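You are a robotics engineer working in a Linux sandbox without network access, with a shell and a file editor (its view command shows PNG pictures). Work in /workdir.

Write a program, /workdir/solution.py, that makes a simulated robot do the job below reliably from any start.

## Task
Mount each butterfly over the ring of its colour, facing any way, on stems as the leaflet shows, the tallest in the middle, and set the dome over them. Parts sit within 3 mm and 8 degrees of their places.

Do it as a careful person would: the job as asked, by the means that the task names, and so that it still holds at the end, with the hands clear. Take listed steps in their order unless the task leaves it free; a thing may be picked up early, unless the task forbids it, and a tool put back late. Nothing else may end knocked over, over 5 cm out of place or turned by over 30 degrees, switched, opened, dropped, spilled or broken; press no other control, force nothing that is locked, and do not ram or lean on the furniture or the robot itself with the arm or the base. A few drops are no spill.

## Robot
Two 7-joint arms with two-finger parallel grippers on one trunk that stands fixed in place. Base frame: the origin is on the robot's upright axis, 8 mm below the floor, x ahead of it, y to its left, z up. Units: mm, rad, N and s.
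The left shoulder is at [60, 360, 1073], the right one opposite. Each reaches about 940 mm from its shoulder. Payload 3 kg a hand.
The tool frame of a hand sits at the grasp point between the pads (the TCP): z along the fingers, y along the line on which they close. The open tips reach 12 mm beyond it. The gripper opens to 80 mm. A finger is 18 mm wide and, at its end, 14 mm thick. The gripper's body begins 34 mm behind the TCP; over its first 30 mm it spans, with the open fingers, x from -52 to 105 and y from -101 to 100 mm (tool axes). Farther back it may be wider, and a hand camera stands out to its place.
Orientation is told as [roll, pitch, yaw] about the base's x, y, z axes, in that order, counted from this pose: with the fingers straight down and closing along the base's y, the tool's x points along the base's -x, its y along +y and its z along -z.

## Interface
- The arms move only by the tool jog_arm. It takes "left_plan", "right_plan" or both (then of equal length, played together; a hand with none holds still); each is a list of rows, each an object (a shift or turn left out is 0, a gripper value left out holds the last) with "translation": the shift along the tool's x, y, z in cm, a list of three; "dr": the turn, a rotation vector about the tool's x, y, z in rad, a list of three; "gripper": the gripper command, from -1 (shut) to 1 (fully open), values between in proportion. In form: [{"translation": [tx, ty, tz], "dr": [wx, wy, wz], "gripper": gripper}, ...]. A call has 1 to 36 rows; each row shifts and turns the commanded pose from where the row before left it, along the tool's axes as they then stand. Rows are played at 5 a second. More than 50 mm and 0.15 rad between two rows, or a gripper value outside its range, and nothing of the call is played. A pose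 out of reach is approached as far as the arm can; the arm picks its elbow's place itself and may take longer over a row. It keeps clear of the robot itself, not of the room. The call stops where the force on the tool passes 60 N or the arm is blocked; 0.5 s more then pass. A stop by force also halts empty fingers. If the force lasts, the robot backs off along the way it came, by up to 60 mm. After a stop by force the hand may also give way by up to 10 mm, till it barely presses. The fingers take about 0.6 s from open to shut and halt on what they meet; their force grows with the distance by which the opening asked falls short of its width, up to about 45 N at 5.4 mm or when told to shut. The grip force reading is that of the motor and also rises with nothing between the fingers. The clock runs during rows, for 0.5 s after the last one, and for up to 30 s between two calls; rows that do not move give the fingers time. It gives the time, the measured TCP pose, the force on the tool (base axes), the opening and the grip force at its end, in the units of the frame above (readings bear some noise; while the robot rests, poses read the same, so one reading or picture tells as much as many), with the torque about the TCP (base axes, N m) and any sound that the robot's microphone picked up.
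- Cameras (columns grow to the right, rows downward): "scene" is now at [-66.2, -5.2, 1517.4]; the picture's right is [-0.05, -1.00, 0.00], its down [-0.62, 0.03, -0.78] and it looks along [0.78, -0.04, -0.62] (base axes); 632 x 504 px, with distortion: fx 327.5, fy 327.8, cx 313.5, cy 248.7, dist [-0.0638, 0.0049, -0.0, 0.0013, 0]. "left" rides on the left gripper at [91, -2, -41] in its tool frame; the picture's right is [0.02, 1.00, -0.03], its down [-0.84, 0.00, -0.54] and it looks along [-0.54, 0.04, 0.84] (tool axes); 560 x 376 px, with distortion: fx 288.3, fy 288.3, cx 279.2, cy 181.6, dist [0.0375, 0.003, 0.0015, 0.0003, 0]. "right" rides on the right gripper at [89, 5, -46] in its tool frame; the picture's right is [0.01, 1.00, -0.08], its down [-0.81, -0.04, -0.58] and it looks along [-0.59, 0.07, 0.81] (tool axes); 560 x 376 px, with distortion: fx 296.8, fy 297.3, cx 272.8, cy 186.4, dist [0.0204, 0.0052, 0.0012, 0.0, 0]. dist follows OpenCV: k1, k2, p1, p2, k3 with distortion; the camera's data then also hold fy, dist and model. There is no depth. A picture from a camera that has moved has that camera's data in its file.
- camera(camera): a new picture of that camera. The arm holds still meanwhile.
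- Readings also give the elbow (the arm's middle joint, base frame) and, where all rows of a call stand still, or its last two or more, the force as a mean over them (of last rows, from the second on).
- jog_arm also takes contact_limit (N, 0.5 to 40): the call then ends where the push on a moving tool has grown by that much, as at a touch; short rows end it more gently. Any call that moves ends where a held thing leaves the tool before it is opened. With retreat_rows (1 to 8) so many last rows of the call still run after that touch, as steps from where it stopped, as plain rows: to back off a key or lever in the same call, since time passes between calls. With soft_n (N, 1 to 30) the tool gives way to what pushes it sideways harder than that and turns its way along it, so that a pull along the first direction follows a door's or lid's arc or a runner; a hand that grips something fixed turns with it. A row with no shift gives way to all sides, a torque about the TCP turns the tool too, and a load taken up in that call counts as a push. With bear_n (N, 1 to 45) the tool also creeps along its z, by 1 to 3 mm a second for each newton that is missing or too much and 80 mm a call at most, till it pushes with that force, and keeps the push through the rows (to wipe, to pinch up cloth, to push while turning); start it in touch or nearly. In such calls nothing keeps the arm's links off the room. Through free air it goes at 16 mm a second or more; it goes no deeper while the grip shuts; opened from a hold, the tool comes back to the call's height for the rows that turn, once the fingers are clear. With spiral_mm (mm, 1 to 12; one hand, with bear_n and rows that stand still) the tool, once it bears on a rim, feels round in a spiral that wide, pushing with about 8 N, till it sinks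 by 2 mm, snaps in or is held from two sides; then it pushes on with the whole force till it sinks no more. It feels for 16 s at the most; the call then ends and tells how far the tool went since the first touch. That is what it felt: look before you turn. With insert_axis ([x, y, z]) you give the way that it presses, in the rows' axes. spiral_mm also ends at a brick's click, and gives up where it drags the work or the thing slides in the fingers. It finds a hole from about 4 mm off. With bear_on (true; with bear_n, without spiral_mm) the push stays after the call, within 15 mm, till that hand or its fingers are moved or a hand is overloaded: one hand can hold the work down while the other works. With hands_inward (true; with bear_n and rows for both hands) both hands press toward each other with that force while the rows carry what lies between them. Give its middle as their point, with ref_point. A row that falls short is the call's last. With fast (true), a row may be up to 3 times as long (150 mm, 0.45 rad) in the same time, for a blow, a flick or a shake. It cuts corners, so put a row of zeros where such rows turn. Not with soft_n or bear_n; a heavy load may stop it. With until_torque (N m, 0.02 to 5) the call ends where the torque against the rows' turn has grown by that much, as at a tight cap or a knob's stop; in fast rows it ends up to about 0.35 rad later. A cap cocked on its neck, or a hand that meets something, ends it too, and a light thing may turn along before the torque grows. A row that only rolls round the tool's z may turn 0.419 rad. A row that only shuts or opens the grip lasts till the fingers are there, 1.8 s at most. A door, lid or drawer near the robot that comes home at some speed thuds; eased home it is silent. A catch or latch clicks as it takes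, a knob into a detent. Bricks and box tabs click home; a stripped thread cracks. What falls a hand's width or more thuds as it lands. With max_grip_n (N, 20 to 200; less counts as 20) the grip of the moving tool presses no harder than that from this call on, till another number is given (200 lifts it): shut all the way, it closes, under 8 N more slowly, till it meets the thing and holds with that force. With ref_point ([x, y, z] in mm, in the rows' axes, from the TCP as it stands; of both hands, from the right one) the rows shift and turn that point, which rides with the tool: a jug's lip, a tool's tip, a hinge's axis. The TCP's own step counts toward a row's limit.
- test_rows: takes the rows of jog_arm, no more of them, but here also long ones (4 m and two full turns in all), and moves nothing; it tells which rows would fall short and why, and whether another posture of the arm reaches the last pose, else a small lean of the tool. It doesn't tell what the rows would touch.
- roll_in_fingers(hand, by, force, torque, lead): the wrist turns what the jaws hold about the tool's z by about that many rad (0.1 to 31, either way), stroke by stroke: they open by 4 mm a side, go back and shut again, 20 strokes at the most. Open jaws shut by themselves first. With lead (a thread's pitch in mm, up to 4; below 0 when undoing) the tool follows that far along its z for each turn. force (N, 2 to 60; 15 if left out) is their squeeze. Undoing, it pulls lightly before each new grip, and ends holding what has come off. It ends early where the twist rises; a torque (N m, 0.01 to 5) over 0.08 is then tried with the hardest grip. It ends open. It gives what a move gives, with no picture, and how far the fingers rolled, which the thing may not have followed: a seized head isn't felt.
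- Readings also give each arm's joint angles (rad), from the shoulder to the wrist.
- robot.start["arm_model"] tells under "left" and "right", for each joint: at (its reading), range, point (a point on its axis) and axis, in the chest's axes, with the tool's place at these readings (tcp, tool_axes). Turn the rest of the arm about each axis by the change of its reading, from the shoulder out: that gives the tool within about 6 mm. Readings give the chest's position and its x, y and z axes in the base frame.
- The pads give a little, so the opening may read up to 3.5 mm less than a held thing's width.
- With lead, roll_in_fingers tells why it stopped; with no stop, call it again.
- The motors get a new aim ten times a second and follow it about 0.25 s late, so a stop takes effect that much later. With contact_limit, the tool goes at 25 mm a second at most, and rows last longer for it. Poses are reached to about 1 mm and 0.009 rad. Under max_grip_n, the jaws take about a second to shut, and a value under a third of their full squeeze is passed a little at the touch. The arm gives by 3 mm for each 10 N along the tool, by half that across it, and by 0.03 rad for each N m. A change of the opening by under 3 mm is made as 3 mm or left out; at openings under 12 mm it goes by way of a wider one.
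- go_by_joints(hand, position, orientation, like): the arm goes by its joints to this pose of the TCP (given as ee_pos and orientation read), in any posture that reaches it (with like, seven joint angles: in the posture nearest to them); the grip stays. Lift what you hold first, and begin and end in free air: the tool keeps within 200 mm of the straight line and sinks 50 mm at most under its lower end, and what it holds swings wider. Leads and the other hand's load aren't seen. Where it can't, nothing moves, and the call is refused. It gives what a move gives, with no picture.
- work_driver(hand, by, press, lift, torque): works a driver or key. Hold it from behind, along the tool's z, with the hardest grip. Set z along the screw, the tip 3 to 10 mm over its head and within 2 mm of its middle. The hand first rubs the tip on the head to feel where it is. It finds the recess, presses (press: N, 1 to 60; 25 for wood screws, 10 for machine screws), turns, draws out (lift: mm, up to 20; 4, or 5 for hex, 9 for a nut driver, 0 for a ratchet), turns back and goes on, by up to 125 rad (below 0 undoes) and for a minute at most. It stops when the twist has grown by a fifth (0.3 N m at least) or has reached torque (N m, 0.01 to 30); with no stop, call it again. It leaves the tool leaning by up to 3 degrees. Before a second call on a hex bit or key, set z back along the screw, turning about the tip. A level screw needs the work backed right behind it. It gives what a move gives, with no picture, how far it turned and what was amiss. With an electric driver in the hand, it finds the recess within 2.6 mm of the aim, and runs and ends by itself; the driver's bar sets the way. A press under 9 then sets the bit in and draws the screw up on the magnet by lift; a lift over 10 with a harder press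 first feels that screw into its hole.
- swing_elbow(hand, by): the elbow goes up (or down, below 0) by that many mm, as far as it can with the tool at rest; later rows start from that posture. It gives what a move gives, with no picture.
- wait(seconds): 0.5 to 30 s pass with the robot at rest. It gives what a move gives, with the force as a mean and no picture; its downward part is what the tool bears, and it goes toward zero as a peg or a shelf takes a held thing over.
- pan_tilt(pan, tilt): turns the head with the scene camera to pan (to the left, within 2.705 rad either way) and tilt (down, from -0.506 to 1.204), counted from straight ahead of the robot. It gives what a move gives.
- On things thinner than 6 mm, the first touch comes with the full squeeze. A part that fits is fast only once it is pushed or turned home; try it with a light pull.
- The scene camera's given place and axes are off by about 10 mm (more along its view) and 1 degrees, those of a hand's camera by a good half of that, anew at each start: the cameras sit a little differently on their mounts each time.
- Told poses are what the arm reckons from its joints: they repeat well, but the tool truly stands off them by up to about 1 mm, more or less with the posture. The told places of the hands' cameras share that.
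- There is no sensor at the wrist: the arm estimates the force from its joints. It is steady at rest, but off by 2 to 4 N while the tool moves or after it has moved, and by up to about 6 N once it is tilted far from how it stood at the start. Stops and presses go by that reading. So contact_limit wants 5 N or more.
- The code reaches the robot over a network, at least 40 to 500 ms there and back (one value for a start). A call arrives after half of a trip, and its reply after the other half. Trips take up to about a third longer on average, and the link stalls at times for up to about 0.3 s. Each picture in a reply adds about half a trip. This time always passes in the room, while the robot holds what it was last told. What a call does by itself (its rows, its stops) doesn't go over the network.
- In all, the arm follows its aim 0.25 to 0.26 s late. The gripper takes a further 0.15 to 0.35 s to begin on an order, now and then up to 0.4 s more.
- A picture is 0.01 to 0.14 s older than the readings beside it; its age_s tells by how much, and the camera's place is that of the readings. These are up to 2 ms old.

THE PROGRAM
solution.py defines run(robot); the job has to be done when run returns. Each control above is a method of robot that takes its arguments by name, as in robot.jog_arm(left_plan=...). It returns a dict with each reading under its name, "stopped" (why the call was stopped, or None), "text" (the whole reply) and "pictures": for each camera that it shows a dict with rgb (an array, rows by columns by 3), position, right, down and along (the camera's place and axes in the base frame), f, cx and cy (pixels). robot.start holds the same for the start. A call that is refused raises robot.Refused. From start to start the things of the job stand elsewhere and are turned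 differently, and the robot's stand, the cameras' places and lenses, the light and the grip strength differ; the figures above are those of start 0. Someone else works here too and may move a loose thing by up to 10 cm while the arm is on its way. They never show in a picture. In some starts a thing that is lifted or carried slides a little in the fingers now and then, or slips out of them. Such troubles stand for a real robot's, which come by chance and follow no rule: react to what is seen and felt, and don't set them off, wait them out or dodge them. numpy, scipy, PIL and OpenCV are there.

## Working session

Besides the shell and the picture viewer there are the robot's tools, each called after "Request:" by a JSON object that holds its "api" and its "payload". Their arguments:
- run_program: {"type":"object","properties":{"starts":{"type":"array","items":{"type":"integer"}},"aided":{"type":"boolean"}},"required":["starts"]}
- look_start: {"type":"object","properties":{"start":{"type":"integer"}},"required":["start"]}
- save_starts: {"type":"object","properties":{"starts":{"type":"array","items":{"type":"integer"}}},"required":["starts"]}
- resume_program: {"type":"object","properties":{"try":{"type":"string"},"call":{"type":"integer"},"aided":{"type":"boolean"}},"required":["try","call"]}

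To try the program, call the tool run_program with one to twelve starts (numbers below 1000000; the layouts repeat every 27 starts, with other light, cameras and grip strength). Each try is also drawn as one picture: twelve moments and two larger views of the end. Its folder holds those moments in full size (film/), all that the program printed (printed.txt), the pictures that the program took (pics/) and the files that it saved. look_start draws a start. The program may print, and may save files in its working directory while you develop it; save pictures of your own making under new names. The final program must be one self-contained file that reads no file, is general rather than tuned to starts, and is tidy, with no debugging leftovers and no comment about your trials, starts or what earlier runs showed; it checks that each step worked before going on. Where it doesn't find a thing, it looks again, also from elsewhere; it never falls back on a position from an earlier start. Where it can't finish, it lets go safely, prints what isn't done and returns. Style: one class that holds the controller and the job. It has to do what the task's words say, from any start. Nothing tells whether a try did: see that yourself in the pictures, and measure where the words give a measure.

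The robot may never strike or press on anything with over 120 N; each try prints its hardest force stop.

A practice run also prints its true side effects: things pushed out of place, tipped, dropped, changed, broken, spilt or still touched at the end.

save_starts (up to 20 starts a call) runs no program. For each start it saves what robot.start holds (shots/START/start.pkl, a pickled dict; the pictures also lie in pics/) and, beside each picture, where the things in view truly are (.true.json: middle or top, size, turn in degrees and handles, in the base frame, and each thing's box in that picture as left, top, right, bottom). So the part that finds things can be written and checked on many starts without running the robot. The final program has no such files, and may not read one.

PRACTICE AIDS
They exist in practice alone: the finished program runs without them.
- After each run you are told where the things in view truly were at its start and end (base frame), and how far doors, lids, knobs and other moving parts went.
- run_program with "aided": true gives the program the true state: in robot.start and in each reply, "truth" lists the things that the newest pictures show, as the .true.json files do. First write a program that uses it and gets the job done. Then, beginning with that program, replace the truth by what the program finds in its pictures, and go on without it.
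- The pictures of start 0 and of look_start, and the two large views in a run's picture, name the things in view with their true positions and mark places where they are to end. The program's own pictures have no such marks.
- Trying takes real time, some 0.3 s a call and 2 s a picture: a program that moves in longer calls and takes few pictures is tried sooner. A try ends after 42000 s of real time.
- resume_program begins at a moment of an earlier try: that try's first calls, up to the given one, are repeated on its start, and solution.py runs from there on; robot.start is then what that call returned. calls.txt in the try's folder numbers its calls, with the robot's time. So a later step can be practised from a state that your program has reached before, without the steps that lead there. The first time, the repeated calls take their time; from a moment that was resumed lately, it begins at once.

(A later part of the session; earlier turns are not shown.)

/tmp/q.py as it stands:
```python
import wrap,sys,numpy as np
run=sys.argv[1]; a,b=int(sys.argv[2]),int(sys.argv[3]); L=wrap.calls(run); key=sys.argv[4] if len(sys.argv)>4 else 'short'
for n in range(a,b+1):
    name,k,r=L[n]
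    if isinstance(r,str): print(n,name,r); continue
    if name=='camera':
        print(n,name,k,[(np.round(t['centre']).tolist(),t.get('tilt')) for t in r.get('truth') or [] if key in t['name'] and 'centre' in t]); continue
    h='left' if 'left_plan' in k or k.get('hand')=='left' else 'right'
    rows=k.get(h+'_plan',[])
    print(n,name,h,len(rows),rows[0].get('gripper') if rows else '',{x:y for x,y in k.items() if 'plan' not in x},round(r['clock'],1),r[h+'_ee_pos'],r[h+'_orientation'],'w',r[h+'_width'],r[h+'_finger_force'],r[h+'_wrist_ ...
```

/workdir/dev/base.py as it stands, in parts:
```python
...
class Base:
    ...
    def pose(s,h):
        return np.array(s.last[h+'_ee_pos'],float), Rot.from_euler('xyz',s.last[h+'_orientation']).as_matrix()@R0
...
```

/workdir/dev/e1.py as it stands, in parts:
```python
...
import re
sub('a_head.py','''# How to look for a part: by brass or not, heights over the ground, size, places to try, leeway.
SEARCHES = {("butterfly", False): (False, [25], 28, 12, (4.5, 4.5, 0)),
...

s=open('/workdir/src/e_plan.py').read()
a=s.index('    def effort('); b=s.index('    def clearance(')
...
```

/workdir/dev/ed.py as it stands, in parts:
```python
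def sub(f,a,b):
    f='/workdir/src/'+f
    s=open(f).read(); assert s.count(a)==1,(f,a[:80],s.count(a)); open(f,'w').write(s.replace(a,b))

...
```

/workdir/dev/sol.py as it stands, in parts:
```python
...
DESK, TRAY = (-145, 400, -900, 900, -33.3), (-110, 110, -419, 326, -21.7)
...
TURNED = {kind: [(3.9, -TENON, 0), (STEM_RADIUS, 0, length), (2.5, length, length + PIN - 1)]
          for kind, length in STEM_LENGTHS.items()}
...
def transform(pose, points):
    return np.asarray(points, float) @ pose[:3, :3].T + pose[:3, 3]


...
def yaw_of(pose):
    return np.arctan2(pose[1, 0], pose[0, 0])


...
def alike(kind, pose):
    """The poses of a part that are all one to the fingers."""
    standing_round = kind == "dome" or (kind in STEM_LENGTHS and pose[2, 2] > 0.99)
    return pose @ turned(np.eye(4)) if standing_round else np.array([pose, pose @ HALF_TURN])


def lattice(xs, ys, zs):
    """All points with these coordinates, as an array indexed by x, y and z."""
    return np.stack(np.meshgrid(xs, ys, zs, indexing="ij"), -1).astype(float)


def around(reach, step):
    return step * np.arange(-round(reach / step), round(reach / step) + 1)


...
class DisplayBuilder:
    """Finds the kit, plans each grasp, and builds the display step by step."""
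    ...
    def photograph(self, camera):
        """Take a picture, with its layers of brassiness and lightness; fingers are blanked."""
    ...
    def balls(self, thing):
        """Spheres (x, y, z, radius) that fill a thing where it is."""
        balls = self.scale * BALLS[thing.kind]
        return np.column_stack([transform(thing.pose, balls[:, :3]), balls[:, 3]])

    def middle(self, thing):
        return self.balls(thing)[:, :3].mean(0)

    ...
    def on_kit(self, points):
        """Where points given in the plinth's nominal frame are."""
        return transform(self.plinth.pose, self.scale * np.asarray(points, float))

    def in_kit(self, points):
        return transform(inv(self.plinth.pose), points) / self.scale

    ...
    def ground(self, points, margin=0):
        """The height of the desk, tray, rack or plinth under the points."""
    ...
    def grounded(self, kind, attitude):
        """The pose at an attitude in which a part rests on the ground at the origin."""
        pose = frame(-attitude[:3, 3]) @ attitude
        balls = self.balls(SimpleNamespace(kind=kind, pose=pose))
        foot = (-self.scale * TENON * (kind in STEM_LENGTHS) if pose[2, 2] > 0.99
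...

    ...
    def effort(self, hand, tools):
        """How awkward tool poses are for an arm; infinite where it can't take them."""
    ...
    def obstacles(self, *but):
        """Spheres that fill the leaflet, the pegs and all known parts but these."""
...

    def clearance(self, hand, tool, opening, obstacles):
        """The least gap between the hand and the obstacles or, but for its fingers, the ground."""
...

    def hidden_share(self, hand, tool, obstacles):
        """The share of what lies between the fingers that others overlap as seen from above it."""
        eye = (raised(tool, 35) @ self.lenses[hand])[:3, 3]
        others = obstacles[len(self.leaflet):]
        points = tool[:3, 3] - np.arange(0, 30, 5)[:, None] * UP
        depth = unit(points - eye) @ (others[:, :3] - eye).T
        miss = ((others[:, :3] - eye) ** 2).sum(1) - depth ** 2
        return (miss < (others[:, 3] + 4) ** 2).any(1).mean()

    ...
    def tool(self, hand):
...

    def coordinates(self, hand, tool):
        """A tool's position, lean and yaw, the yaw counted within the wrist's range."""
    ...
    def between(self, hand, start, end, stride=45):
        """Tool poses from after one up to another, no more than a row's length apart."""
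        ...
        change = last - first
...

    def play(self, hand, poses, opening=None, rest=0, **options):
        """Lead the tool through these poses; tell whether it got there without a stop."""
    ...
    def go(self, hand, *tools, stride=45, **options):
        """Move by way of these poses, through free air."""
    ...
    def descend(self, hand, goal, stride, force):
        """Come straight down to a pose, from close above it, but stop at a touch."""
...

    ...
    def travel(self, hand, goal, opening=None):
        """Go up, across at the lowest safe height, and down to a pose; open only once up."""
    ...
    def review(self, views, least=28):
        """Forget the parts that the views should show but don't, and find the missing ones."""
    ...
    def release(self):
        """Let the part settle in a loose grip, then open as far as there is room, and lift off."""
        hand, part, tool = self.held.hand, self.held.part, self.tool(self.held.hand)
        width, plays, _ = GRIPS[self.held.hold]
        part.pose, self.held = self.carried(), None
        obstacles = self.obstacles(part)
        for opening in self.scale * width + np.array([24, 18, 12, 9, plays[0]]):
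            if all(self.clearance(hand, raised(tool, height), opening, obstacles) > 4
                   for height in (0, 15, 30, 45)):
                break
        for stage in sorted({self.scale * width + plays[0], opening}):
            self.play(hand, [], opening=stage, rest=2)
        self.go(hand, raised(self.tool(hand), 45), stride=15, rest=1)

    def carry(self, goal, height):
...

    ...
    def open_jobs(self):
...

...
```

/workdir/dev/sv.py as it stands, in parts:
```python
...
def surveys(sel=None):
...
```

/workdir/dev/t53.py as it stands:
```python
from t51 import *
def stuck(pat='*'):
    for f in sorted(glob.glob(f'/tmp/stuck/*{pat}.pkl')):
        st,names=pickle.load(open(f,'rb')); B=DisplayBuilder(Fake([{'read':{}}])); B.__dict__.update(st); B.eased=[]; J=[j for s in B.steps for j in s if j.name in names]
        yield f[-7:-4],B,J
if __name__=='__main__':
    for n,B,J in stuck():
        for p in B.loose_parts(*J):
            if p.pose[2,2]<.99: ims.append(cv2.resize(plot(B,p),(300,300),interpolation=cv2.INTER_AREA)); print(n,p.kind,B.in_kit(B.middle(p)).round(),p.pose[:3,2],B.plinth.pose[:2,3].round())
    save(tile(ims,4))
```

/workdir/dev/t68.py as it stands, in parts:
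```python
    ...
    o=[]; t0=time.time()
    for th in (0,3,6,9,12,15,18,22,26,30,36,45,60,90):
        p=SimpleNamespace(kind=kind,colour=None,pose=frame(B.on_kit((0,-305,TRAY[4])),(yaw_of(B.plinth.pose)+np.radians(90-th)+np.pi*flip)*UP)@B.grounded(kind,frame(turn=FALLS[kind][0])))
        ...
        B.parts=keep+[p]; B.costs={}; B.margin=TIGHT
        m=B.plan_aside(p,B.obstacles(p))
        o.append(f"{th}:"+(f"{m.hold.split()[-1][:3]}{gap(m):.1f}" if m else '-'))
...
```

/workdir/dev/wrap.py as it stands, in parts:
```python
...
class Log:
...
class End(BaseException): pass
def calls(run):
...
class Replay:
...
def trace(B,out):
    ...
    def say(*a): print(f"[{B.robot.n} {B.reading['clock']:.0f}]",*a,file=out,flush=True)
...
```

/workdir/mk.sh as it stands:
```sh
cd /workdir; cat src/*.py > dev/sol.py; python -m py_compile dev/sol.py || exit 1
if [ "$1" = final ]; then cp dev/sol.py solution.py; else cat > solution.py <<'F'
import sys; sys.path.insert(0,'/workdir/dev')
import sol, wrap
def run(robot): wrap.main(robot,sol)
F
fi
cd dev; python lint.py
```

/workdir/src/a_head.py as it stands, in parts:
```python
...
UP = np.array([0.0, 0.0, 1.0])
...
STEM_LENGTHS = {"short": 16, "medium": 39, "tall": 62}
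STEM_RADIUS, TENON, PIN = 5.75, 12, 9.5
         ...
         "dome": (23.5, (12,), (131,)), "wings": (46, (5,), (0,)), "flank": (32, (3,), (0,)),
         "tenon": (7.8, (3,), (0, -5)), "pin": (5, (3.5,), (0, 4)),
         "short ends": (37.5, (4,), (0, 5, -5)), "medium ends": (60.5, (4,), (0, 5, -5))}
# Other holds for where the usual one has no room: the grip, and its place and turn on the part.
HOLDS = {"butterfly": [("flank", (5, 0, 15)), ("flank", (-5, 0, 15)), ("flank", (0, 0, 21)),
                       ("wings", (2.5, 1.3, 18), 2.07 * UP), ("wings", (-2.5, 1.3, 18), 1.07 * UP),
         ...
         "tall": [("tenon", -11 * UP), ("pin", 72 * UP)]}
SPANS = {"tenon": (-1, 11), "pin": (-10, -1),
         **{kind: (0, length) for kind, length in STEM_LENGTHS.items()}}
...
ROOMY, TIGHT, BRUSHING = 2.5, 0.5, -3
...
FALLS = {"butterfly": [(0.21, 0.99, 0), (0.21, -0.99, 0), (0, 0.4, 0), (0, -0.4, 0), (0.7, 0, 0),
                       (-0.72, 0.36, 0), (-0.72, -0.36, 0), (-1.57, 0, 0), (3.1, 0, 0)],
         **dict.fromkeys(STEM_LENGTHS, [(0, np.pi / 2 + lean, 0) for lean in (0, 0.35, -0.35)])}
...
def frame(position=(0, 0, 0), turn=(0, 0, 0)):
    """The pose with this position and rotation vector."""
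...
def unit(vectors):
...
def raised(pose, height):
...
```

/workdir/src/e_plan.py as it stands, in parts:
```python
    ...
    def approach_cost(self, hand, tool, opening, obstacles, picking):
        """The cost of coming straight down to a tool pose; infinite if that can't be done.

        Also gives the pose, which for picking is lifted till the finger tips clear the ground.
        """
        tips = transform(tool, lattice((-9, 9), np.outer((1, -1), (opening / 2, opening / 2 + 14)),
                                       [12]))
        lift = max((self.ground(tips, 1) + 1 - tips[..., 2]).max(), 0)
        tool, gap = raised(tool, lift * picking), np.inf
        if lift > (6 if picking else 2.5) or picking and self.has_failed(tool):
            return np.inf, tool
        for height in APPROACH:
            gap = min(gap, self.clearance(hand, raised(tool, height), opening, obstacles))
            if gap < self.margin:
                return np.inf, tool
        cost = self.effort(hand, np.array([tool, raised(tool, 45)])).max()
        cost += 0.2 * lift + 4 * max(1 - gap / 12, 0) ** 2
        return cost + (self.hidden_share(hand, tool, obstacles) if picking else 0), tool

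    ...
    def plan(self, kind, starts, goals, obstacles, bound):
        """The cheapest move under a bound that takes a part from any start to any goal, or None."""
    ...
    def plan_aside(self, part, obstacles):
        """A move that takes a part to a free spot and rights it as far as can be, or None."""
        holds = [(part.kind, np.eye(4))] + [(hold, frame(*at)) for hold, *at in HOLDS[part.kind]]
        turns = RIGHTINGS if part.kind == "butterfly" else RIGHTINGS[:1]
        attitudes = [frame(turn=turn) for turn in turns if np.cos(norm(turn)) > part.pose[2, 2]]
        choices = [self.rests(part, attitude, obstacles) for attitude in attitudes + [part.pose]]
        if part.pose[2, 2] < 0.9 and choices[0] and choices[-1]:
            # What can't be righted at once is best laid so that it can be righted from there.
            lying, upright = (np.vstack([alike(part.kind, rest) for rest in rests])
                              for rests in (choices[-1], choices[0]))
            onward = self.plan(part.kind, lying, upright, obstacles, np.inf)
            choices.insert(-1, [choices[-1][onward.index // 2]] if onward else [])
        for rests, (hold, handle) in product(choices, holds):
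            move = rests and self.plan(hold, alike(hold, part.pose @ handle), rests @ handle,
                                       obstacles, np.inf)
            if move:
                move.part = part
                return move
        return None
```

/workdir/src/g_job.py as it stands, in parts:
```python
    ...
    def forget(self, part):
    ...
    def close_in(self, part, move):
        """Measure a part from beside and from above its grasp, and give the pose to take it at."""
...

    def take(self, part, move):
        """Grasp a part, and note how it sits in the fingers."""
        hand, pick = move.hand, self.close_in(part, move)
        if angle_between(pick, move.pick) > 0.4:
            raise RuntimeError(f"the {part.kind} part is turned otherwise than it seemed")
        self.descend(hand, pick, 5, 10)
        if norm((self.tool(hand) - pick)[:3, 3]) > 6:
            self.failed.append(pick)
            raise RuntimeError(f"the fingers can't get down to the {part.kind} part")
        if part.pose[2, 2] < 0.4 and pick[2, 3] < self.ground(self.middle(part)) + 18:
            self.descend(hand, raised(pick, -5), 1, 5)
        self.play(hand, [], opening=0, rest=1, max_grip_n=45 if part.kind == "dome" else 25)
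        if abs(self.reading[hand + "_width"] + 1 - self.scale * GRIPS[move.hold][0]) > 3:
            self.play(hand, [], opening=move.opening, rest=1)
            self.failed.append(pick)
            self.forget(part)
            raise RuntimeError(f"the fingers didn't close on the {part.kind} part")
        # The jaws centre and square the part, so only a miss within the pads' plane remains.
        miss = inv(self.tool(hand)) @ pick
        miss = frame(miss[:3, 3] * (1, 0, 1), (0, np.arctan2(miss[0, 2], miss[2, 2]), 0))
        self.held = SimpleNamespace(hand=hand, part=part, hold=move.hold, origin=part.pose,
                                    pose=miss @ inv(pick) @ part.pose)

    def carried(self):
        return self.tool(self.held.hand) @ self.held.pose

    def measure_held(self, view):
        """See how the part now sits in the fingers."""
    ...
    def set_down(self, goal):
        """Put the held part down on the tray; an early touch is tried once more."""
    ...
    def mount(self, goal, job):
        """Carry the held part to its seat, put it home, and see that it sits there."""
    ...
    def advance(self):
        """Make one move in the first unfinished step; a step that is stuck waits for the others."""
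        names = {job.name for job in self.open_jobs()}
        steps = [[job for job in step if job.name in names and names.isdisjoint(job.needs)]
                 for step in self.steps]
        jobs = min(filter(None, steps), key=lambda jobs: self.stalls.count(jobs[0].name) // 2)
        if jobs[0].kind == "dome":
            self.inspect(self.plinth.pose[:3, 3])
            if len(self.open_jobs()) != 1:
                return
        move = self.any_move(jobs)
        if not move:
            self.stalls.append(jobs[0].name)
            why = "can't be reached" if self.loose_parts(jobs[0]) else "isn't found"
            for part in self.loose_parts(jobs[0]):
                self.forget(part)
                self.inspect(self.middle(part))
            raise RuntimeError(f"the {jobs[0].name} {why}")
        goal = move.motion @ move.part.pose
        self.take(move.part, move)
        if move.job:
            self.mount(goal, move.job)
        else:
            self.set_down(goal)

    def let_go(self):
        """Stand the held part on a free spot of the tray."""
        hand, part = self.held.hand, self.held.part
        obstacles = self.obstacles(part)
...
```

```bash
cd /workdir/dev; cp -r ../src /tmp/src_035; cat > /tmp/e.py <<'E'
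import sys; sys.path.insert(0,'/workdir/dev')
from ed import *
sub('e_plan.py','''        tips = transform(tool, lattice((-9, 9), np.outer((1, -1), (opening / 2, opening / 2 + 14)),
                                       [12]))
        lift = max((self.ground(tips, 1) + 1 - tips[..., 2]).max(), 0)
''','''        sides = np.outer((1, -1), (opening / 2, opening / 2 + 14))
        tips = transform(tool, lattice(around(9, 4.5), sides, np.arange(-12, 13, 3)))
        lift, wider = (max((self.ground(tips, berth) + 1 - tips[..., 2]).max(), 0)
                       for berth in (1, 3))
''')
sub('e_plan.py','''        cost += 0.2 * lift + 4 * max(1 - gap / 12, 0) ** 2
''','''        cost += 0.2 * lift + 2 * (wider > lift + 2) + 4 * max(1 - gap / 12, 0) ** 2
''')
sub('e_plan.py','''            move = rests and self.plan(hold, alike(hold, part.pose @ handle), rests @ handle,
                                       obstacles, np.inf)
''','''            goals = [alike(hold, rest @ handle) for rest in rests]
            move = goals and self.plan(hold, alike(hold, part.pose @ handle), np.vstack(goals),
                                       obstacles, np.inf)
''')
E
cat ed.py; python /tmp/e.py; sh ../mk.sh; (python t68.py short tall > /tmp/o1 & python t68.py medium > /tmp/o2; wait); cat /tmp/o1 /tmp/o2
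```

```text
def sub(f,a,b):
    f='/workdir/src/'+f
    s=open(f).read(); assert s.count(a)==1,(f,a[:80],s.count(a)); open(f,'w').write(s.replace(a,b))

def cut(f,a,b,new):
    s=open('/workdir/src/'+f).read(); i=s.index(a); j=s.index(b,i); open('/workdir/src/'+f,'w').write(s[:i]+new+s[j:])
1634 lines; long: []
short pin in 0:end1.2 3:- 6:- 9:- 12:- 15:- 18:- 22:- 26:- 30:- 36:ten1.3 45:ten6.3 60:sho3.3 90:sho7.0 45
short tenon in 0:end2.3 3:- 6:- 9:- 12:- 15:- 18:- 22:- 26:- 30:pin1.1 36:pin4.6 45:sho4.2 60:sho4.4 90:sho12.5 45
tall pin in 0:- 3:- 6:- 9:- 12:- 15:ten3.8 18:tal1.1 22:tal4.2 26:tal5.9 30:tal10.3 36:tal16.9 45:tal26.4 60:tal20.5 90:tal23.0 31
tall tenon in 0:- 3:- 6:- 9:- 12:pin1.2 15:pin4.1 18:tal1.1 22:tal5.5 26:tal2.9 30:tal6.5 36:tal12.2 45:tal20.3 60:tal32.9 90:tal60.7 30
medium pin in 0:end1.1 3:- 6:- 9:- 12:- 15:- 18:- 22:ten3.9 26:ten5.7 30:med1.4 36:med3.3 45:med4.3 60:med8.4 90:med23.0 32
medium tenon in 0:end2.3 3:- 6:- 9:- 12:- 15:- 18:pin1.3 22:pin5.1 26:med0.9 30:med2.8 36:med4.6 45:med4.9 60:med13.9 90:med28.5 32
```

```bash
cd /workdir/dev; cat > /tmp/e.py <<'E'
import sys; sys.path.insert(0,'/workdir/dev')
from ed import *
sub('a_head.py','''"pin": (5, (3.5,), (0, 4)),
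''','''"pin": (5, (3.5,), (0, 4)), "nudge": (0, (0,), (0, 3, -3, 5, -5)),
''')
sub('a_head.py','''         "tenon": (7.8, (3,), (0, -5)), "pin": (5, (3.5,), (0, 4)), "nudge": (0, (0,), (0, 3, -3, 5, -5)),
         "short ends": (37.5, (4,), (0, 5, -5)), "medium ends": (60.5, (4,), (0, 5, -5))}
''','''         "tenon": (7.8, (3,), (0, -5)), "pin": (5, (3.5,), (0, 4)),
         "short ends": (37.5, (4,), (0, 5, -5)), "medium ends": (60.5, (4,), (0, 5, -5)),
         "nudge": (0, (0,), (0, 3, -3, 5, -5))}
''')
sub('a_head.py','''SPANS = {''','''# The stretch of a stem, counted from a hold's place, that has the hold's width.
SPANS = {''')
sub('e_plan.py','''                move.part = part
                return move
        return None
''','''                move.part = part
                return move
        lying_stem = part.kind in STEM_LENGTHS and part.pose[2, 2] < 0.4
        return self.plan_nudge(part, obstacles) if lying_stem and self.margin == BRUSHING else None

    def plan_nudge(self, part, obstacles):
        """A push of the shut fingers on an end of a lying stem, to swing it off a wall, or None."""
        ends = transform(part.pose,
                         self.scale * np.outer((-TENON, STEM_LENGTHS[part.kind] + PIN), UP))
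        best, bound = None, np.inf
        for (near, far), side in product((ends, ends[::-1]), (1, -1)):
            way = unit((far - near) * (1, 1, 0))
            swing = frame(far, side * 28 / norm(far - near) * UP) @ frame(13 * way - far)
            handle = (frame(near - 17 * way + 2 * UP, np.arctan2(way[1], way[0]) * UP)
                      @ frame(turn=FALLS[part.kind][0]) @ frame(turn=(np.pi / 2, 0, 0)))
            for start in alike("nudge", handle)[:, None]:
                move = self.plan("nudge", start, swing @ start, obstacles, bound)
                if move:
                    move.part, best, bound = part, move, move.cost
        return best
''')
sub('g_job.py','''    def take(self, part, move):
        """Grasp a part, and note how it sits in the fingers."""
        hand, pick = move.hand, self.close_in(part, move)
''','''    def reach_down(self, part, move):
        """Bring the fingers down to where a move begins, and give that pose."""
        hand, pick = move.hand, self.close_in(part, move)
''')
sub('g_job.py','''            raise RuntimeError(f"the fingers can't get down to the {part.kind} part")
''','''            raise RuntimeError(f"the fingers can't get down to the {part.kind} part")
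        return pick

    def nudge(self, part, move):
        """Push an end of a stem round; as it may roll, it has to be found anew."""
        hand, start = move.hand, self.reach_down(part, move)
        touch = frame(5 * unit((self.middle(part) - start[:3, 3]) * (1, 1, 0))) @ start
        end = start @ inv(move.pick) @ move.motion @ move.pick
        self.play(hand, self.between(hand, start, touch, 2) + self.between(hand, touch, end, 2),
                  contact_limit=5)
        self.go(hand, raised(self.tool(hand), 45), stride=15)
        self.failed.append(start)
        self.forget(part)
        raise RuntimeError(f"the {part.kind} part lay too tight to grasp, and was nudged")

    def take(self, part, move):
        """Grasp a part, and note how it sits in the fingers."""
        hand, pick = move.hand, self.reach_down(part, move)
''')
sub('g_job.py','''        goal = move.motion @ move.part.pose
        self.take(move.part, move)
        if move.job:
            self.mount(goal, move.job)
        else:
            self.set_down(goal)
''','''        goal = move.motion @ move.part.pose
        if move.hold == "nudge":
            self.nudge(move.part, move)
        elif move.job:
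            self.take(move.part, move)
            self.mount(goal, move.job)
        else:
            self.take(move.part, move)
            self.set_down(goal)
''')
E
python /tmp/e.py; sh ../mk.sh; sed -i 's/m=B.plan_aside(p,B.obstacles(p))/m=B.plan_aside(p,B.obstacles(p)); B.costs={}; B.margin=BRUSHING; m=m or B.plan_aside(p,B.obstacles(p))/; s/for th in (0,3,6,9,12,15,18,22,26,30,36,45,60,90)/for th in (0,1.5,3,6,9,12,18,26,30)/' t68.py; (python t68.py short tall > /tmp/o1 & python t68.py medium > /tmp/o2; wait); cat /tmp/o1 /tmp/o2
```

```text
1673 lines; long: []
short pin in 0:end1.2 1.5:end1.7 3:nud4.0 6:nud3.6 9:nud5.2 12:nud3.8 18:nud7.1 26:nud12.0 30:nud14.7 58
short tenon in 0:end2.3 1.5:end1.6 3:nud3.8 6:nud3.3 9:nud4.8 12:nud4.0 18:nud8.2 26:nud13.7 30:pin1.1 55
tall pin in 0:nud1.9 1.5:nud4.0 3:nud1.4 6:nud5.0 9:nud4.1 12:nud7.6 18:tal1.1 26:tal5.9 30:tal10.3 39
tall tenon in 0:nud1.9 1.5:nud3.9 3:nud1.2 6:nud4.7 9:nud3.7 12:pin1.2 18:tal1.1 26:tal2.9 30:tal6.5 37
medium pin in 0:end1.1 1.5:end1.7 3:nud3.2 6:nud6.0 9:nud5.8 12:nud8.6 18:nud14.2 26:ten5.7 30:med1.4 37
medium tenon in 0:end2.3 1.5:end1.6 3:nud3.0 6:nud5.7 9:nud5.5 12:nud8.8 18:pin1.3 26:med0.9 30:med2.8 34
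```

```bash
cd /workdir/dev; cat >> wrap.py <<'E'
def walling(robot,sol):
    "lays stems against the rack, to practise freeing them"
    out=open('trace.txt','w'); B=sol.DisplayBuilder(Log(robot)); trace(B,out); fr=sol.frame; UP=sol.UP; take=B.take; rng=np.random.default_rng(); todo={'medium':1,'tall':1,'short':2}
    def lay(p,m):
        if todo.get(p.kind) and m.job and not getattr(p,'laid',0) and p.pose[2,2]>.9:
            th=rng.uniform(3,{'short':26,'medium':16,'tall':11}[p.kind])-3*(p.kind=='tall'); B.costs={}; B.margin=.5; f=rng.integers(2); n=None
            for y in (-150,-380,-160,-225,-305):
                for flip in (f,1-f):
                    g=fr(B.on_kit((37,y,sol.TRAY[4])),(sol.yaw_of(B.plinth.pose)+np.radians(90+th*rng.choice((1,-1)))+np.pi*flip)*UP)@B.grounded(p.kind,fr(turn=sol.FALLS[p.kind][0])); ob=B.obstacles(p)
                    bs=B.balls(sol.SimpleNamespace(kind=p.kind,pose=g))
                    if (sol.cdist(np.vstack([bs[:,:2],bs[:,:2]+18*B.plinth.pose[:2,0]]),ob[:,:2])-ob[:,3]).min()>8: n=n or B.plan(p.kind,sol.alike(p.kind,p.pose),sol.alike(p.kind,g),ob,np.inf)
            if n:
                todo[p.kind]-=1; g=n.motion@p.pose; take(p,n); B.set_down(g); h=n.hand
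                reach=max(B.in_kit(sol.transform(g,z*B.scale*UP))[0]+r for r,a,b in sol.TURNED[p.kind] for z in (a,b))
                side=sol.unit(np.cross(g[:3,2],UP)); side*=np.sign(side[0]); c=sol.transform(g,sol.STEM_LENGTHS[p.kind]/2*UP)
                T=np.array([fr(c-23*side+8.5*UP,(np.arctan2(g[1,2],g[0,2])+k*np.pi)*UP)@sol.DOWNWARD for k in (0,1)]); t=T[B.effort(h,T).argmin()]
                B.travel(h,sol.raised(t,60),opening=0); B.descend(h,t,5,8); B.play(h,B.between(h,t,fr((3+65.5-reach)*side)@t,1),contact_limit=5); B.go(h,sol.raised(B.tool(h),60))
                B.forget(p); raise RuntimeError(f'laid {p.kind} {th:.0f}')
        take(p,m)
    B.take=lay; nudge=B.nudge
    def state(p):
        B.photograph(B.working); C=[t for t in B.truth if p.kind in t['name']]
        if C: t=min(C,key=lambda t:np.linalg.norm(t['centre']-B.middle(p))); return B.in_kit(t['centre']).round().tolist(),t['yaw']
    def nu(p,m):
        B.say('NUDGE',p.kind,m.hand,round(m.cost,1),B.coordinates(m.hand,m.pick)[3:]); a=B.in_kit(B.middle(p)).round().tolist(),round(np.degrees(np.arcsin(p.pose[:3,2]@B.plinth.pose[:3,0])))
        try: nudge(p,m)
        finally: print(a,[t['yaw'] for t in B.truth if np.linalg.norm(t['centre']-B.middle(p))<8],'->',state(p))
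    B.nudge=nu; adv=B.advance
    def ad():
        if B.open_jobs()[0].kind=='butterfly': raise End()
        adv()
    B.advance=ad
    try: B.run()
    except End: print('stems done')
    except Exception: print(traceback.format_exc()[-600:])
E
cp sol.py sol036.py; cat > ../solution.py <<'E'
import sys; sys.path.insert(0,'/workdir/dev')
import sol036 as sol, wrap
def run(robot): wrap.walling(robot,sol)
E
```

```text
(no output)
```

Request:
{"api": "run_program", "payload": {"starts": [230,231], "aided": true}}

```text
start 230: the program ran to its end; ended at 258 s after 133 calls; force stops 0; side effects: none; picture: runs/036_start230/film.png
truly, at the start (base frame, mm): tall brass stem middle [809.0, -267.0, 874.0], turned -104.0 degrees; enamel butterfly middle [737.0, -250.0, 849.0], turned -94.0 degrees; medium brass stem middle [753.0, -394.0, 860.0], turned -167.0 degrees; enamel butterfly middle [694.0, -118.0, 849.0], turned -112.0 degrees; short brass stem middle [827.0, -111.0, 849.0], turned -3.0 degrees; enamel butterfly middle [718.0, -327.0, 849.0], turned -118.0 degrees; medium brass stem middle [819.0, -226.0, 862.0], turned -134.0 degrees; enamel butterfly middle [656.0, -271.0, 849.0], turned -97.0 degrees; short brass stem middle [759.0, -440.0, 837.0], turned -86.0 degrees; enamel butterfly middle [756.0, -174.0, 849.0], turned -92.0 degrees; medium brass stem middle [798.0, -308.0, 862.0], turned -72.0 degrees; enamel butterfly middle [675.0, -194.0, 849.0], turned -110.0 degrees; short brass stem middle [843.0, -325.0, 837.0], turned -71.0 degrees; enamel butterfly middle [637.0, -347.0, 849.0], turned -100.0 degrees; display dome middle [865.0, 294.0, 902.0], turned -18.0 degrees; butterfly plinth middle [797.0, 9.0,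 842.0], turned -104.0 degrees
truly, at the end (base frame, mm): tall brass stem middle [797.0, 9.0, 881.0], turned -88.0 degrees; enamel butterfly middle [737.0, -250.0, 849.0], turned -94.0 degrees; medium brass stem middle [785.0, -40.0, 870.0], turned -148.0 degrees; enamel butterfly middle [694.0, -118.0, 849.0], turned -112.0 degrees; short brass stem middle [749.0, -4.0, 858.0], turned 36.0 degrees; enamel butterfly middle [718.0, -327.0, 849.0], turned -118.0 degrees; medium brass stem middle [845.0, 23.0, 870.0], turned -53.0 degrees; enamel butterfly middle [656.0, -271.0, 849.0], turned -97.0 degrees; short brass stem middle [810.0, 58.0, 858.0], turned -59.0 degrees; enamel butterfly middle [756.0, -174.0, 849.0], turned -92.0 degrees; medium brass stem middle [762.0, 44.0, 870.0], turned -72.0 degrees; enamel butterfly middle [675.0, -194.0, 849.0], turned -110.0 degrees; short brass stem middle [833.0, -25.0, 858.0], turned -30.0 degrees; enamel butterfly middle [637.0, -347.0, 849.0], turned -100.0 degrees; display dome middle [865.0, 294.0, 902.0], turned -18.0 degrees; butterfly plinth middle [797.0, 9.0, 842.0], turned -104.0 degrees
truly, parts that move: curling wand switch turns from 0 (shut) to 50 (open) degrees: -0 at the start, -0 to -0 on the way, -0 at the end
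stems done

start 231: the program ran to its end; ended at 486 s after 190 calls; force stops 0; side effects: none; picture: runs/036_start231/film.png
truly, at the start (base frame, mm): tall brass stem middle [736.0, -86.0, 867.0], turned -167.0 degrees; enamel butterfly middle [690.0, -175.0, 844.0], turned -101.0 degrees; medium brass stem middle [746.0, -219.0, 855.0], turned -16.0 degrees; enamel butterfly middle [612.0, -139.0, 844.0], turned -70.0 degrees; short brass stem middle [769.0, -272.0, 818.0], turned 12.0 degrees; enamel butterfly middle [681.0, -12.0, 844.0], turned -74.0 degrees; medium brass stem middle [760.0, -44.0, 857.0], turned -87.0 degrees; enamel butterfly middle [686.0, -93.0, 844.0], turned -77.0 degrees; short brass stem middle [571.0, -108.0, 843.0], turned 7.0 degrees; enamel butterfly middle [602.0, 25.0, 844.0], turned -96.0 degrees; medium brass stem middle [765.0, -132.0, 857.0], turned -87.0 degrees; enamel butterfly middle [616.0, -220.0, 844.0], turned -84.0 degrees; short brass stem middle [680.0, -253.0, 843.0], turned -178.0 degrees; enamel butterfly middle [607.0, -57.0, 844.0], turned -92.0 degrees; display dome middle [621.0, 462.0, 899.0], turned -65.0 degrees; butterfly plinth middle [665.0, 183.0, 836.0], turned -87.0 degrees
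truly, at the end (base frame, mm): tall brass stem middle [667.0, 187.0, 877.0], turned -147.0 degrees; enamel butterfly middle [692.0, -171.0, 844.0], turned -101.0 degrees; medium brass stem middle [669.0, 135.0, 865.0], turned 15.0 degrees; enamel butterfly middle [614.0, -135.0, 844.0], turned -70.0 degrees; short brass stem middle [624.0, 159.0, 853.0], turned -9.0 degrees; enamel butterfly middle [683.0, -8.0, 844.0], turned -74.0 degrees; medium brass stem middle [711.0, 215.0, 865.0], turned -26.0 degrees; enamel butterfly middle [688.0, -90.0, 844.0], turned -77.0 degrees; short brass stem middle [713.0, 163.0, 853.0], turned 26.0 degrees; enamel butterfly middle [604.0, 29.0, 844.0], turned -96.0 degrees; medium brass stem middle [620.0, 211.0, 865.0], turned -17.0 degrees; enamel butterfly middle [618.0, -216.0, 844.0], turned -84.0 degrees; short brass stem middle [664.0, 238.0, 853.0], turned 102.0 degrees; enamel butterfly middle [609.0, -53.0, 844.0], turned -92.0 degrees; display dome middle [624.0, 467.0, 899.0], turned -65.0 degrees; butterfly plinth middle [667.0, 187.0, 836.0], turned -87.0 degrees
truly, parts that move: curling wand switch turns from 0 (shut) to 50 (open) degrees: -0 at the start, -0 to -0 on the way, -0 at the end; roller drawer slides from 0 (shut) to 240 (open) mm: 33.1 at the start, 33.1 to 33.1 on the way, 33.1 at the end
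Trouble: the fingers didn't close on the short part
Trouble: the short stem of the orange ring isn't plainly seen in its place
stems done
```

```bash
cd /workdir/runs; grep -v -E "slide|inhand" 036_start231/trace.txt | sed -n '/TAKE short/,$p' | cut -c1-200 | head -70
```

```text
[100 235] TAKE short  left  cost 1.5 [(25, -60), (25, -40)] [-105.5 -272.7   -9.7]
[101 246]   play right [ 1.1  2.5 -5.2  0.1  0.2  0.3] None 36.0 [-1.8, -1.4, 0.2] [-0.2 -0.8 -0.4  2.4 -0.3  1.5 -0.5]
[106 255]   fit short 0.65 [54, 54] d [ 0.2 -0.6  0. ] [0. 0. 0.]
[108 259]   held w 10.9
[111 263]   TRUE-est (tool axes) [-0.9 -0.8  0.4] tilt 0
[111 263]   fit short 0.22 [13] d [-0.6 -0.8  0. ] [-0.  0.  0.]
[111 263]   fit plinth 0.97 [237] d [ 0.3 -0.1 -0.1] [ 0.  0. -0.]
[113 268]   lower [0.2 0.2 0.4] [0.8, 1.9, -0.3]
[117 273]   fit plinth 0.98 [223] d [-0.5  0.3  0. ] [ 0.   0.  -0.3]
[117 273]   DONE short stem of the yellow ring
[117 273] TAKE short  left  cost 2.7 [(30, -200), (30, 80)] [  -9.7 -418.8   -9.7]
[121 283]   fit short 0.59 [51, 49] d [ 0.3 -0.7  0. ] [ 0.  0. -0.]
[123 287]   held w 10.9
[127 299]   TRUE-est (tool axes) [0.5 0.  0.9] tilt 1
[127 299]   fit short 0.40 [11] d [ 0.4 -0.1 -0. ] [0. 0. 0.]
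[127 299]   fit plinth 0.98 [247] d [ 0.2  0.1 -0. ] [ 0.  0. -0.]
[129 304]   lower [-0.1  0.1  0.6] [1.8, -0.2, 0.8]
[133 308]   fit plinth 0.97 [232] d [-0.3  0.1  0.3] [0. 0. 0.]
[133 308]   DONE short stem of the white ring
[133 308] planned 28
[133 308] TAKE short  right RELAY cost 13.2 [(-5, 102), (-5, -20)] [  75.1 -434.5  -27.1]
[139 349]   fit short 0.74 [62, 62] d [-0.1  0.4  0. ] [ 0.8  0.  -0. ]
[139 349]   fit short 0.72 [62, 63] d [-0. -0.  0.] [-0.1  0.   0. ]
[141 354]   play right [-0.4 -0.  -3.7 -0.  -0.2 -0.1] stopped in row 7 (right hand): the force on the tool changed by as much as  24.1 [-0.9, -0.7, -0.3]
[142 355]   held w 10.9
[145 365]   lower [ 0.1 -0.1  0.2] [-0.8, -1.0, 0.6]
[148 369] TAKE short  right  cost 5.0 [(-25, -20), (65, 180)] [ -63.5 -102.8  -16. ]
[152 373]   fit short 0.79 [65, 51] d [-0.8  0.2  0. ] [ 0.2 -0.  -0. ]
[152 373]   fit short 0.79 [65, 52] d [-1.   0.4  0. ] [-0.1  0.   0. ]
[154 378]   play right [-3.6  0.8 -7.8 -0.4  0.1 -0.2] stopped in row 5 (right hand): the force on the tool changed by as much as  24.1 [-1.4, -1.8, 1.5]
[156 380]   FORGET short [ -63.2 -100.6  -16. ]
[156 380] !! take RuntimeError("the fingers didn't close on the short part")
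[166 403]   fit plinth 0.93 [235, 223, 215] d [-0.1 -0.1 -0.1] [ 0.   0.  -0.1]
[166 403] detect 1 short 4 (60,) s[-58, -107, -16]L:143
[166 403] TAKE short  right  cost 7.9 [(-30, -14), (60, 180)] [ -58.  -106.6  -16. ]
[172 446]   fit short 0.67 [64, 48] d [-0.9  0.7  0. ] [ 1.5  0.  -0. ]
[172 446]   fit short 0.68 [64, 48] d [-1.   0.3  0. ] [ 0.  0. -0.]
[174 451]   play right [-2.   0.4 -3.1  0.1 -0.   0.2] stopped in row 7 (right hand): the force on the tool changed by as much as  18.2 [0.1, -1.6, -0.6]
[175 452]   held w 10.9
[178 461]   TRUE-est (tool axes) [-0.3 -0.1  1.5] tilt 1
[178 461]   fit short 0.50 [32] d [ 0.1 -0.6  0. ] [0. 0. 0.]
[178 461]   fit plinth 0.97 [195] d [-0.5  0.1  0.3] [0.  0.  0.1]
[180 466]   lower [0.2 0.1 0.5] [-0.2, -1.4, 2.2]
[184 470]   fit plinth 0.97 [198] d [-0.1 -0.3 -0. ] [ 0.  0. -0.]
[184 470] !! mount RuntimeError("the short stem of the orange ring isn't plainly seen in its place")
[190 486]   fit plinth 0.95 [228, 224] d [-0.7  0.2  0.3] [ 0.  0. -0.]
```

```bash
cd /workdir/dev; ls /tmp/sv | tr '\n' ' '; cat > t70.py <<'E'
from sv import *
for s,B,V,T in surveys(sys.argv[1:]):
    B.review(V); B.margin=.5
    for p in B.parts:
      if p.kind in STEM_LENGTHS:
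        o=[]
        for y in (-150,-380,-225,-305):
            for flip in (0,1):
                g=frame(B.on_kit((37,y,TRAY[4])),(yaw_of(B.plinth.pose)+np.radians(98)+np.pi*flip)*UP)@B.grounded(p.kind,frame(turn=FALLS[p.kind][0])); ob=B.obstacles(p)
                bs=B.balls(SimpleNamespace(kind=p.kind,pose=g)); m=B.plan(p.kind,alike(p.kind,p.pose),alike(p.kind,g),ob,np.inf)
                o.append((round((cdist(np.vstack([bs[:,:2],bs[:,:2]+18*B.plinth.pose[:2,0]]),ob[:,:2])-ob[:,3]).min()),m and round(m.cost)))
        print(p.kind,o)
E
python t70.py 203
```

```text
1.pkl 113.pkl 114.pkl 117.pkl 118.pkl 119.pkl 120.pkl 121.pkl 124.pkl 125.pkl 127.pkl 128.pkl 129.pkl 130.pkl 131.pkl 132.pkl 134.pkl 14.pkl 141.pkl 145.pkl 146.pkl 148.pkl 15.pkl 154.pkl 155.pkl 163.pkl 164.pkl 166.pkl 168.pkl 169.pkl 170.pkl 172.pkl 174.pkl 178.pkl 18.pkl 180.pkl 181.pkl 183.pkl 186.pkl 187.pkl 188.pkl 190.pkl 191.pkl 192.pkl 193.pkl 194.pkl 195.pkl 196.pkl 197.pkl 198.pkl 199.pkl 2.pkl 204.pkl 209.pkl 211.pkl 212.pkl 213.pkl 214.pkl 215.pkl 216.pkl 217.pkl 218.pkl 219.pkl 220.pkl 221.pkl 222.pkl 223.pkl 23.pkl 25.pkl 27.pkl 2742.pkl 2777.pkl 3.pkl 4.pkl 5.pkl 8.pkl 
```

```bash
cd /workdir/runs; grep -E "fit plinth|survey|TAKE|lower" 036_start231/trace.txt | head -24 | cut -c1-200; cd ../dev; python t70.py 204
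```

```text
[6 13]   fit plinth 0.89 [286] d [ 3.7 -0.2 -5. ] [ 0.   0.  -1.8]
[28 58]   fit plinth 0.92 [286, 286, 286] d [-0.1 -0.   0. ] [0. 0. 0.]
[28 58] survey ['medium stem of the green ring', 'medium stem of the red ring', 'medium stem of the purple ring', 'tall stem of the blue ring'] [664.8 183.  847.3] 1.044 missing ['short'] yworgbp
[36 93]   fit plinth 0.86 [179, 105, 0] d [-1.1 -1.2  0.3] [0. 0. 0.]
[36 93] TAKE medium  left  cost 0.7 [(-10, -70), (-10, -10)] [  78.4 -222.6   -7.8]
[47 145]   fit plinth 0.98 [213] d [ 0.2 -0.5 -0.6] [ 0.  0. -0.]
[49 150]   lower [0.5 0.5 0.3] [1.6, 0.7, 0.4]
[53 154]   fit plinth 0.97 [209] d [-0.   0.2 -0.2] [ 0.  0. -0.]
[53 154] TAKE medium  right  cost 0.4 [(-5, 10), (-5, 40)] [  55.7 -389.2   -9.7]
[64 177]   fit plinth 0.97 [264] d [-0.   0.2  0.1] [ 0.  0. -0.]
[66 182]   lower [ 0.5  0.7 -0.1] [-1.2, -1.2, 0.9]
[70 186]   fit plinth 0.97 [249] d [-0.1  0.   0.1] [0. 0. 0.]
[70 186] TAKE medium  right  cost 0.2 [(-5, -20), (-5, 50)] [  78.2 -306.6   -7.8]
[79 202]   fit plinth 0.98 [260] d [-0.   0.4 -0.1] [ 0.  0. -0.]
[81 207]   lower [ 0.2 -0.   0.1] [-1.4, 0.6, 0.8]
[85 212]   fit plinth 0.98 [244] d [0.1 0.3 0.3] [ 0.  0. -0.]
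[85 212] TAKE tall  right  cost 0.2 [(-10, 20), (-10, 40)] [  53.7 -261.3   -9.7]
[94 226]   fit plinth 0.98 [256] d [-0.2  0.1 -0.3] [0.  0.  0.1]
[96 231]   lower [-0.4 -0.6 -0.1] [-1.8, -1.8, 0.4]
[100 235]   fit plinth 0.97 [242] d [-0.1  0.   0.1] [0. 0. 0.]
[100 235] TAKE short  left  cost 1.5 [(25, -60), (25, -40)] [-105.5 -272.7   -9.7]
[111 263]   fit plinth 0.97 [237] d [ 0.3 -0.1 -0.1] [ 0.  0. -0.]
[113 268]   lower [0.2 0.2 0.4] [0.8, 1.9, -0.3]
[117 273]   fit plinth 0.98 [223] d [-0.5  0.3  0. ] [ 0.   0.  -0.3]
tall [(22, None), (22, None), (-4, None), (-4, None), (9, None), (9, None), (9, None), (9, None)]
medium [(22, None), (22, None), (-5, None), (-4, None), (4, None), (4, None), (9, None), (9, None)]
medium [(22, None), (22, None), (13, None), (14, None), (4, None), (4, None), (9, None), (9, None)]
short [(23, None), (23, None), (-4, None), (-5, None), (11, None), (10, None), (12, None), (12, None)]
medium [(22, None), (22, None), (-5, None), (-4, None), (4, None), (4, None), (9, None), (9, None)]
short [(23, None), (23, None), (-4, None), (-5, None), (11, None), (10, None), (12, None), (12, None)]
```

```bash
cd /workdir/dev; cat > /tmp/p.py <<'E'
import sys; sys.path.insert(0,'/workdir/dev')
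import wrap,numpy as np
L=wrap.calls(sys.argv[1]); last=None
for n,c in enumerate(L[1:],1):
    if isinstance(c[2],str): continue
    for t in c[2].get('truth') or []:
        if sys.argv[2] in t['name'] and 'centre' in t and (last is None or np.abs(np.subtract(t['centre'],last)).max()>0.9): last=t['centre']; print(n,c[0],last,t['yaw'])
E
python /tmp/p.py 036_start231 plinth | head -20
```

```text
1 jog_arm [665.0, 183.0, 836.0] -87.0
115 jog_arm [664.0, 183.0, 836.0] -87.0
149 jog_arm [667.0, 187.0, 836.0] -87.0
```

```bash
cd /workdir/dev; cp /tmp/q.py q.py; python q.py 036_start231 138 156 plinth 1 | cut -c1-250; python t36.py 036_start231 769,-272,818 130 142 50
```

```text
138 jog_arm right 4 None {} 349.1 [771.3, -287.4, 860.3] [0.0, -0.086, 1.778] w 24.1 0.0 [-0.9, -0.7, -0.6] None None []
139 camera {'camera': 'right'} []
140 jog_arm right 8 None {'contact_limit': 10} 351.6 [771.5, -288.5, 826.2] [0.0, -0.091, 1.765] w 24.1 0.0 [-1.5, -0.6, -0.4] None None []
141 jog_arm right 7 None {'contact_limit': 5} 353.6 [771.6, -288.4, 824.8] [0.0, -0.091, 1.765] w 24.1 0.0 [-0.9, -0.7, -0.3] stopped in row 7 (right hand): the force on the tool changed None []
142 jog_arm right 1 -1.0 {'max_grip_n': 25} 355.1 [771.6, -288.4, 824.8] [0.0, -0.091, 1.765] w 10.9 21.9 [-1.0, -0.9, -0.1] None None []
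143 jog_arm right 23 None {} 360.6 [582.8, 81.3, 884.4] [-0.004, -0.098, -0.344] w 10.9 22.3 [-1.2, -0.9, -0.1] None None []
144 jog_arm right 2 None {} 361.6 [582.9, 80.1, 858.1] [-0.007, -0.089, -0.342] w 10.9 21.7 [-2.0, -0.6, 0.2] None None []
145 jog_arm right 20 None {'contact_limit': 7} 364.9 [582.6, 80.0, 836.6] [-0.007, -0.089, -0.344] w 10.9 22.3 [-0.8, -1.0, 0.6] stopped in row 13 (right hand): the force on the tool change None []
146 jog_arm right 2 -0.5499784965180291 {} 366.3 [582.2, 79.8, 836.7] [-0.007, -0.089, -0.344] w 17.8 0.0 [-1.8, -1.0, 0.2] None None []
147 jog_arm right 2 -0.09997849651802915 {} 367.7 [581.9, 77.2, 837.0] [-0.009, -0.089, -0.346] w 34.6 0.1 [-6.0, -7.2, 2.1] None None []
148 jog_arm right 5 None {} 369.4 [582.0, 79.7, 881.9] [-0.007, -0.089, -0.344] w 35.6 0.1 [-0.8, -1.2, 1.0] None None []
149 jog_arm right 7 -0.3999784965180291 {} 371.6 [605.6, 130.2, 914.9] [0.007, -0.433, -0.34] w 24.1 0.0 [-1.1, -2.0, 1.2] None None [([667.0, 187.0, 836.0], 0)]
150 camera {'camera': 'right'} [([667.0, 187.0, 836.0], 0)]
151 jog_arm right 4 None {} 373.2 [586.5, 77.8, 875.3] [-0.003, -0.436, -0.339] w 24.1 0.1 [-1.8, -0.9, 0.0] None None []
152 camera {'camera': 'right'} []
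153 jog_arm right 9 None {'contact_limit': 10} 375.9 [587.3, 81.3, 843.5] [0.005, -0.438, -0.349] w 23.8 0.1 [-3.0, -2.7, 7.0] None None []
154 jog_arm right 10 None {'contact_limit': 5} 377.5 [587.6, 81.3, 843.7] [0.005, -0.435, -0.339] w 24.1 0.1 [-1.4, -1.8, 1.5] stopped in row 5 (right hand): the force on the tool changed None []
155 jog_arm right 1 -1.0 {'max_grip_n': 25} 379.2 [587.6, 79.9, 844.6] [-0.002, -0.44, -0.335] w 0.0 19.4 [-0.9, -2.1, 3.2] None None []
156 jog_arm right 1 -0.3999784965180291 {} 380.4 [587.6, 80.1, 843.5] [-0.005, -0.435, -0.339] w 24.1 0.1 [-0.4, -1.8, -0.6] None None []
[(137, 139), (173, 137)] [[{'name': 'short brass stem', 'centre': [769.0, -272.0, 818.0], 'size': [12.0, 12.0, 39.0], 'yaw': 12.0, 'tilt': 90, 'foot_top_z': [811.0, 825.0]}]]
```

View /workdir/pics/a.png

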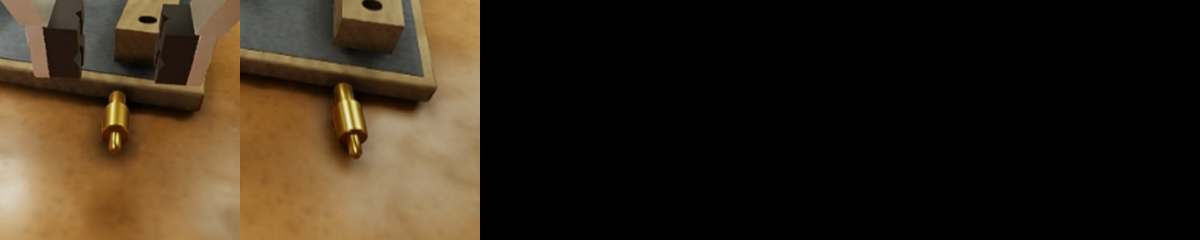

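```bash
cd /workdir/dev; cat > /tmp/e.py <<'E'
import sys; sys.path.insert(0,'/workdir/dev')
from ed import *
sub('e_plan.py','''        sides = np.outer((1, -1), (opening / 2, opening / 2 + 14))
        tips = transform(tool, lattice(around(9, 4.5), sides, np.arange(-12, 13, 3)))
        lift, wider = (max((self.ground(tips, berth) + 1 - tips[..., 2]).max(), 0)
                       for berth in (1, 3))
''','''        lift, wider = (self.lift_needed(tool, opening, berth) for berth in (1, 3))
''')
sub('e_plan.py','''    def hidden_share(''','''    def lift_needed(self, tool, opening, berth):
        """How far the fingers must rise to clear the ground, giving its steps this berth."""
        sides = np.outer((1, -1), (opening / 2, opening / 2 + 14))
        tips = transform(tool, lattice(around(9, 4.5), sides, np.arange(-12, 13, 3)))
        return max((self.ground(tips, berth) + 1 - tips[..., 2]).max(), 0)

    def hidden_share(''')
sub('g_job.py','''            if all(self.clearance(hand, raised(tool, height), opening, obstacles) > 4
                   for height in (0, 15, 30, 45)):
''','''            if self.lift_needed(tool, opening, 3) < 4 and all(
                    self.clearance(hand, raised(tool, height), opening, obstacles) > 4
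                    for height in (0, 15, 30, 45)):
''')
s=open('wrap.py').read()
i=s.index("            for y in (-150,-380,-160"); j=s.index("                B.forget(p); raise RuntimeError(f'laid")
s=s[:i]+'''            for up,y,flip in sol.product((16,22,28),(-160,-375,-225,-305),(f,1-f)):
                g=fr(B.on_kit((37,y,sol.TRAY[4]+up)),(sol.yaw_of(B.plinth.pose)+np.radians(90+th*rng.choice((1,-1)))+np.pi*flip)*UP)@B.grounded(p.kind,fr(turn=sol.FALLS[p.kind][0])); ob=B.obstacles(p)
                reach=max(B.in_kit(sol.transform(g,z*B.scale*UP))[0]+r for r,a,b in sol.TURNED[p.kind] for z in (a,b)); g=fr((64.5-reach)*B.plinth.pose[:3,0])@g
                bs=B.balls(sol.SimpleNamespace(kind=p.kind,pose=g))
                if (sol.cdist(bs[:,:2],ob[:,:2])-ob[:,3]).min()>9: n=n or B.plan(p.kind,sol.alike(p.kind,p.pose),sol.alike(p.kind,g),ob,np.inf)
            if n:
                todo[p.kind]-=1; g=n.motion@p.pose; take(p,n); h=n.hand; B.carry(g,50); B.go(h,g@np.linalg.inv(B.held.pose),stride=10,rest=1); B.release()
'''+s[j:]
open('wrap.py','w').write(s)
E
python /tmp/e.py; sh ../mk.sh; cp sol.py sol037.py; cat > ../solution.py <<'E'
import sys; sys.path.insert(0,'/workdir/dev')
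import sol037 as sol, wrap
def run(robot): wrap.walling(robot,sol)
E
cp ../solution.py wallstub.py
```

```text
1677 lines; long: []
```

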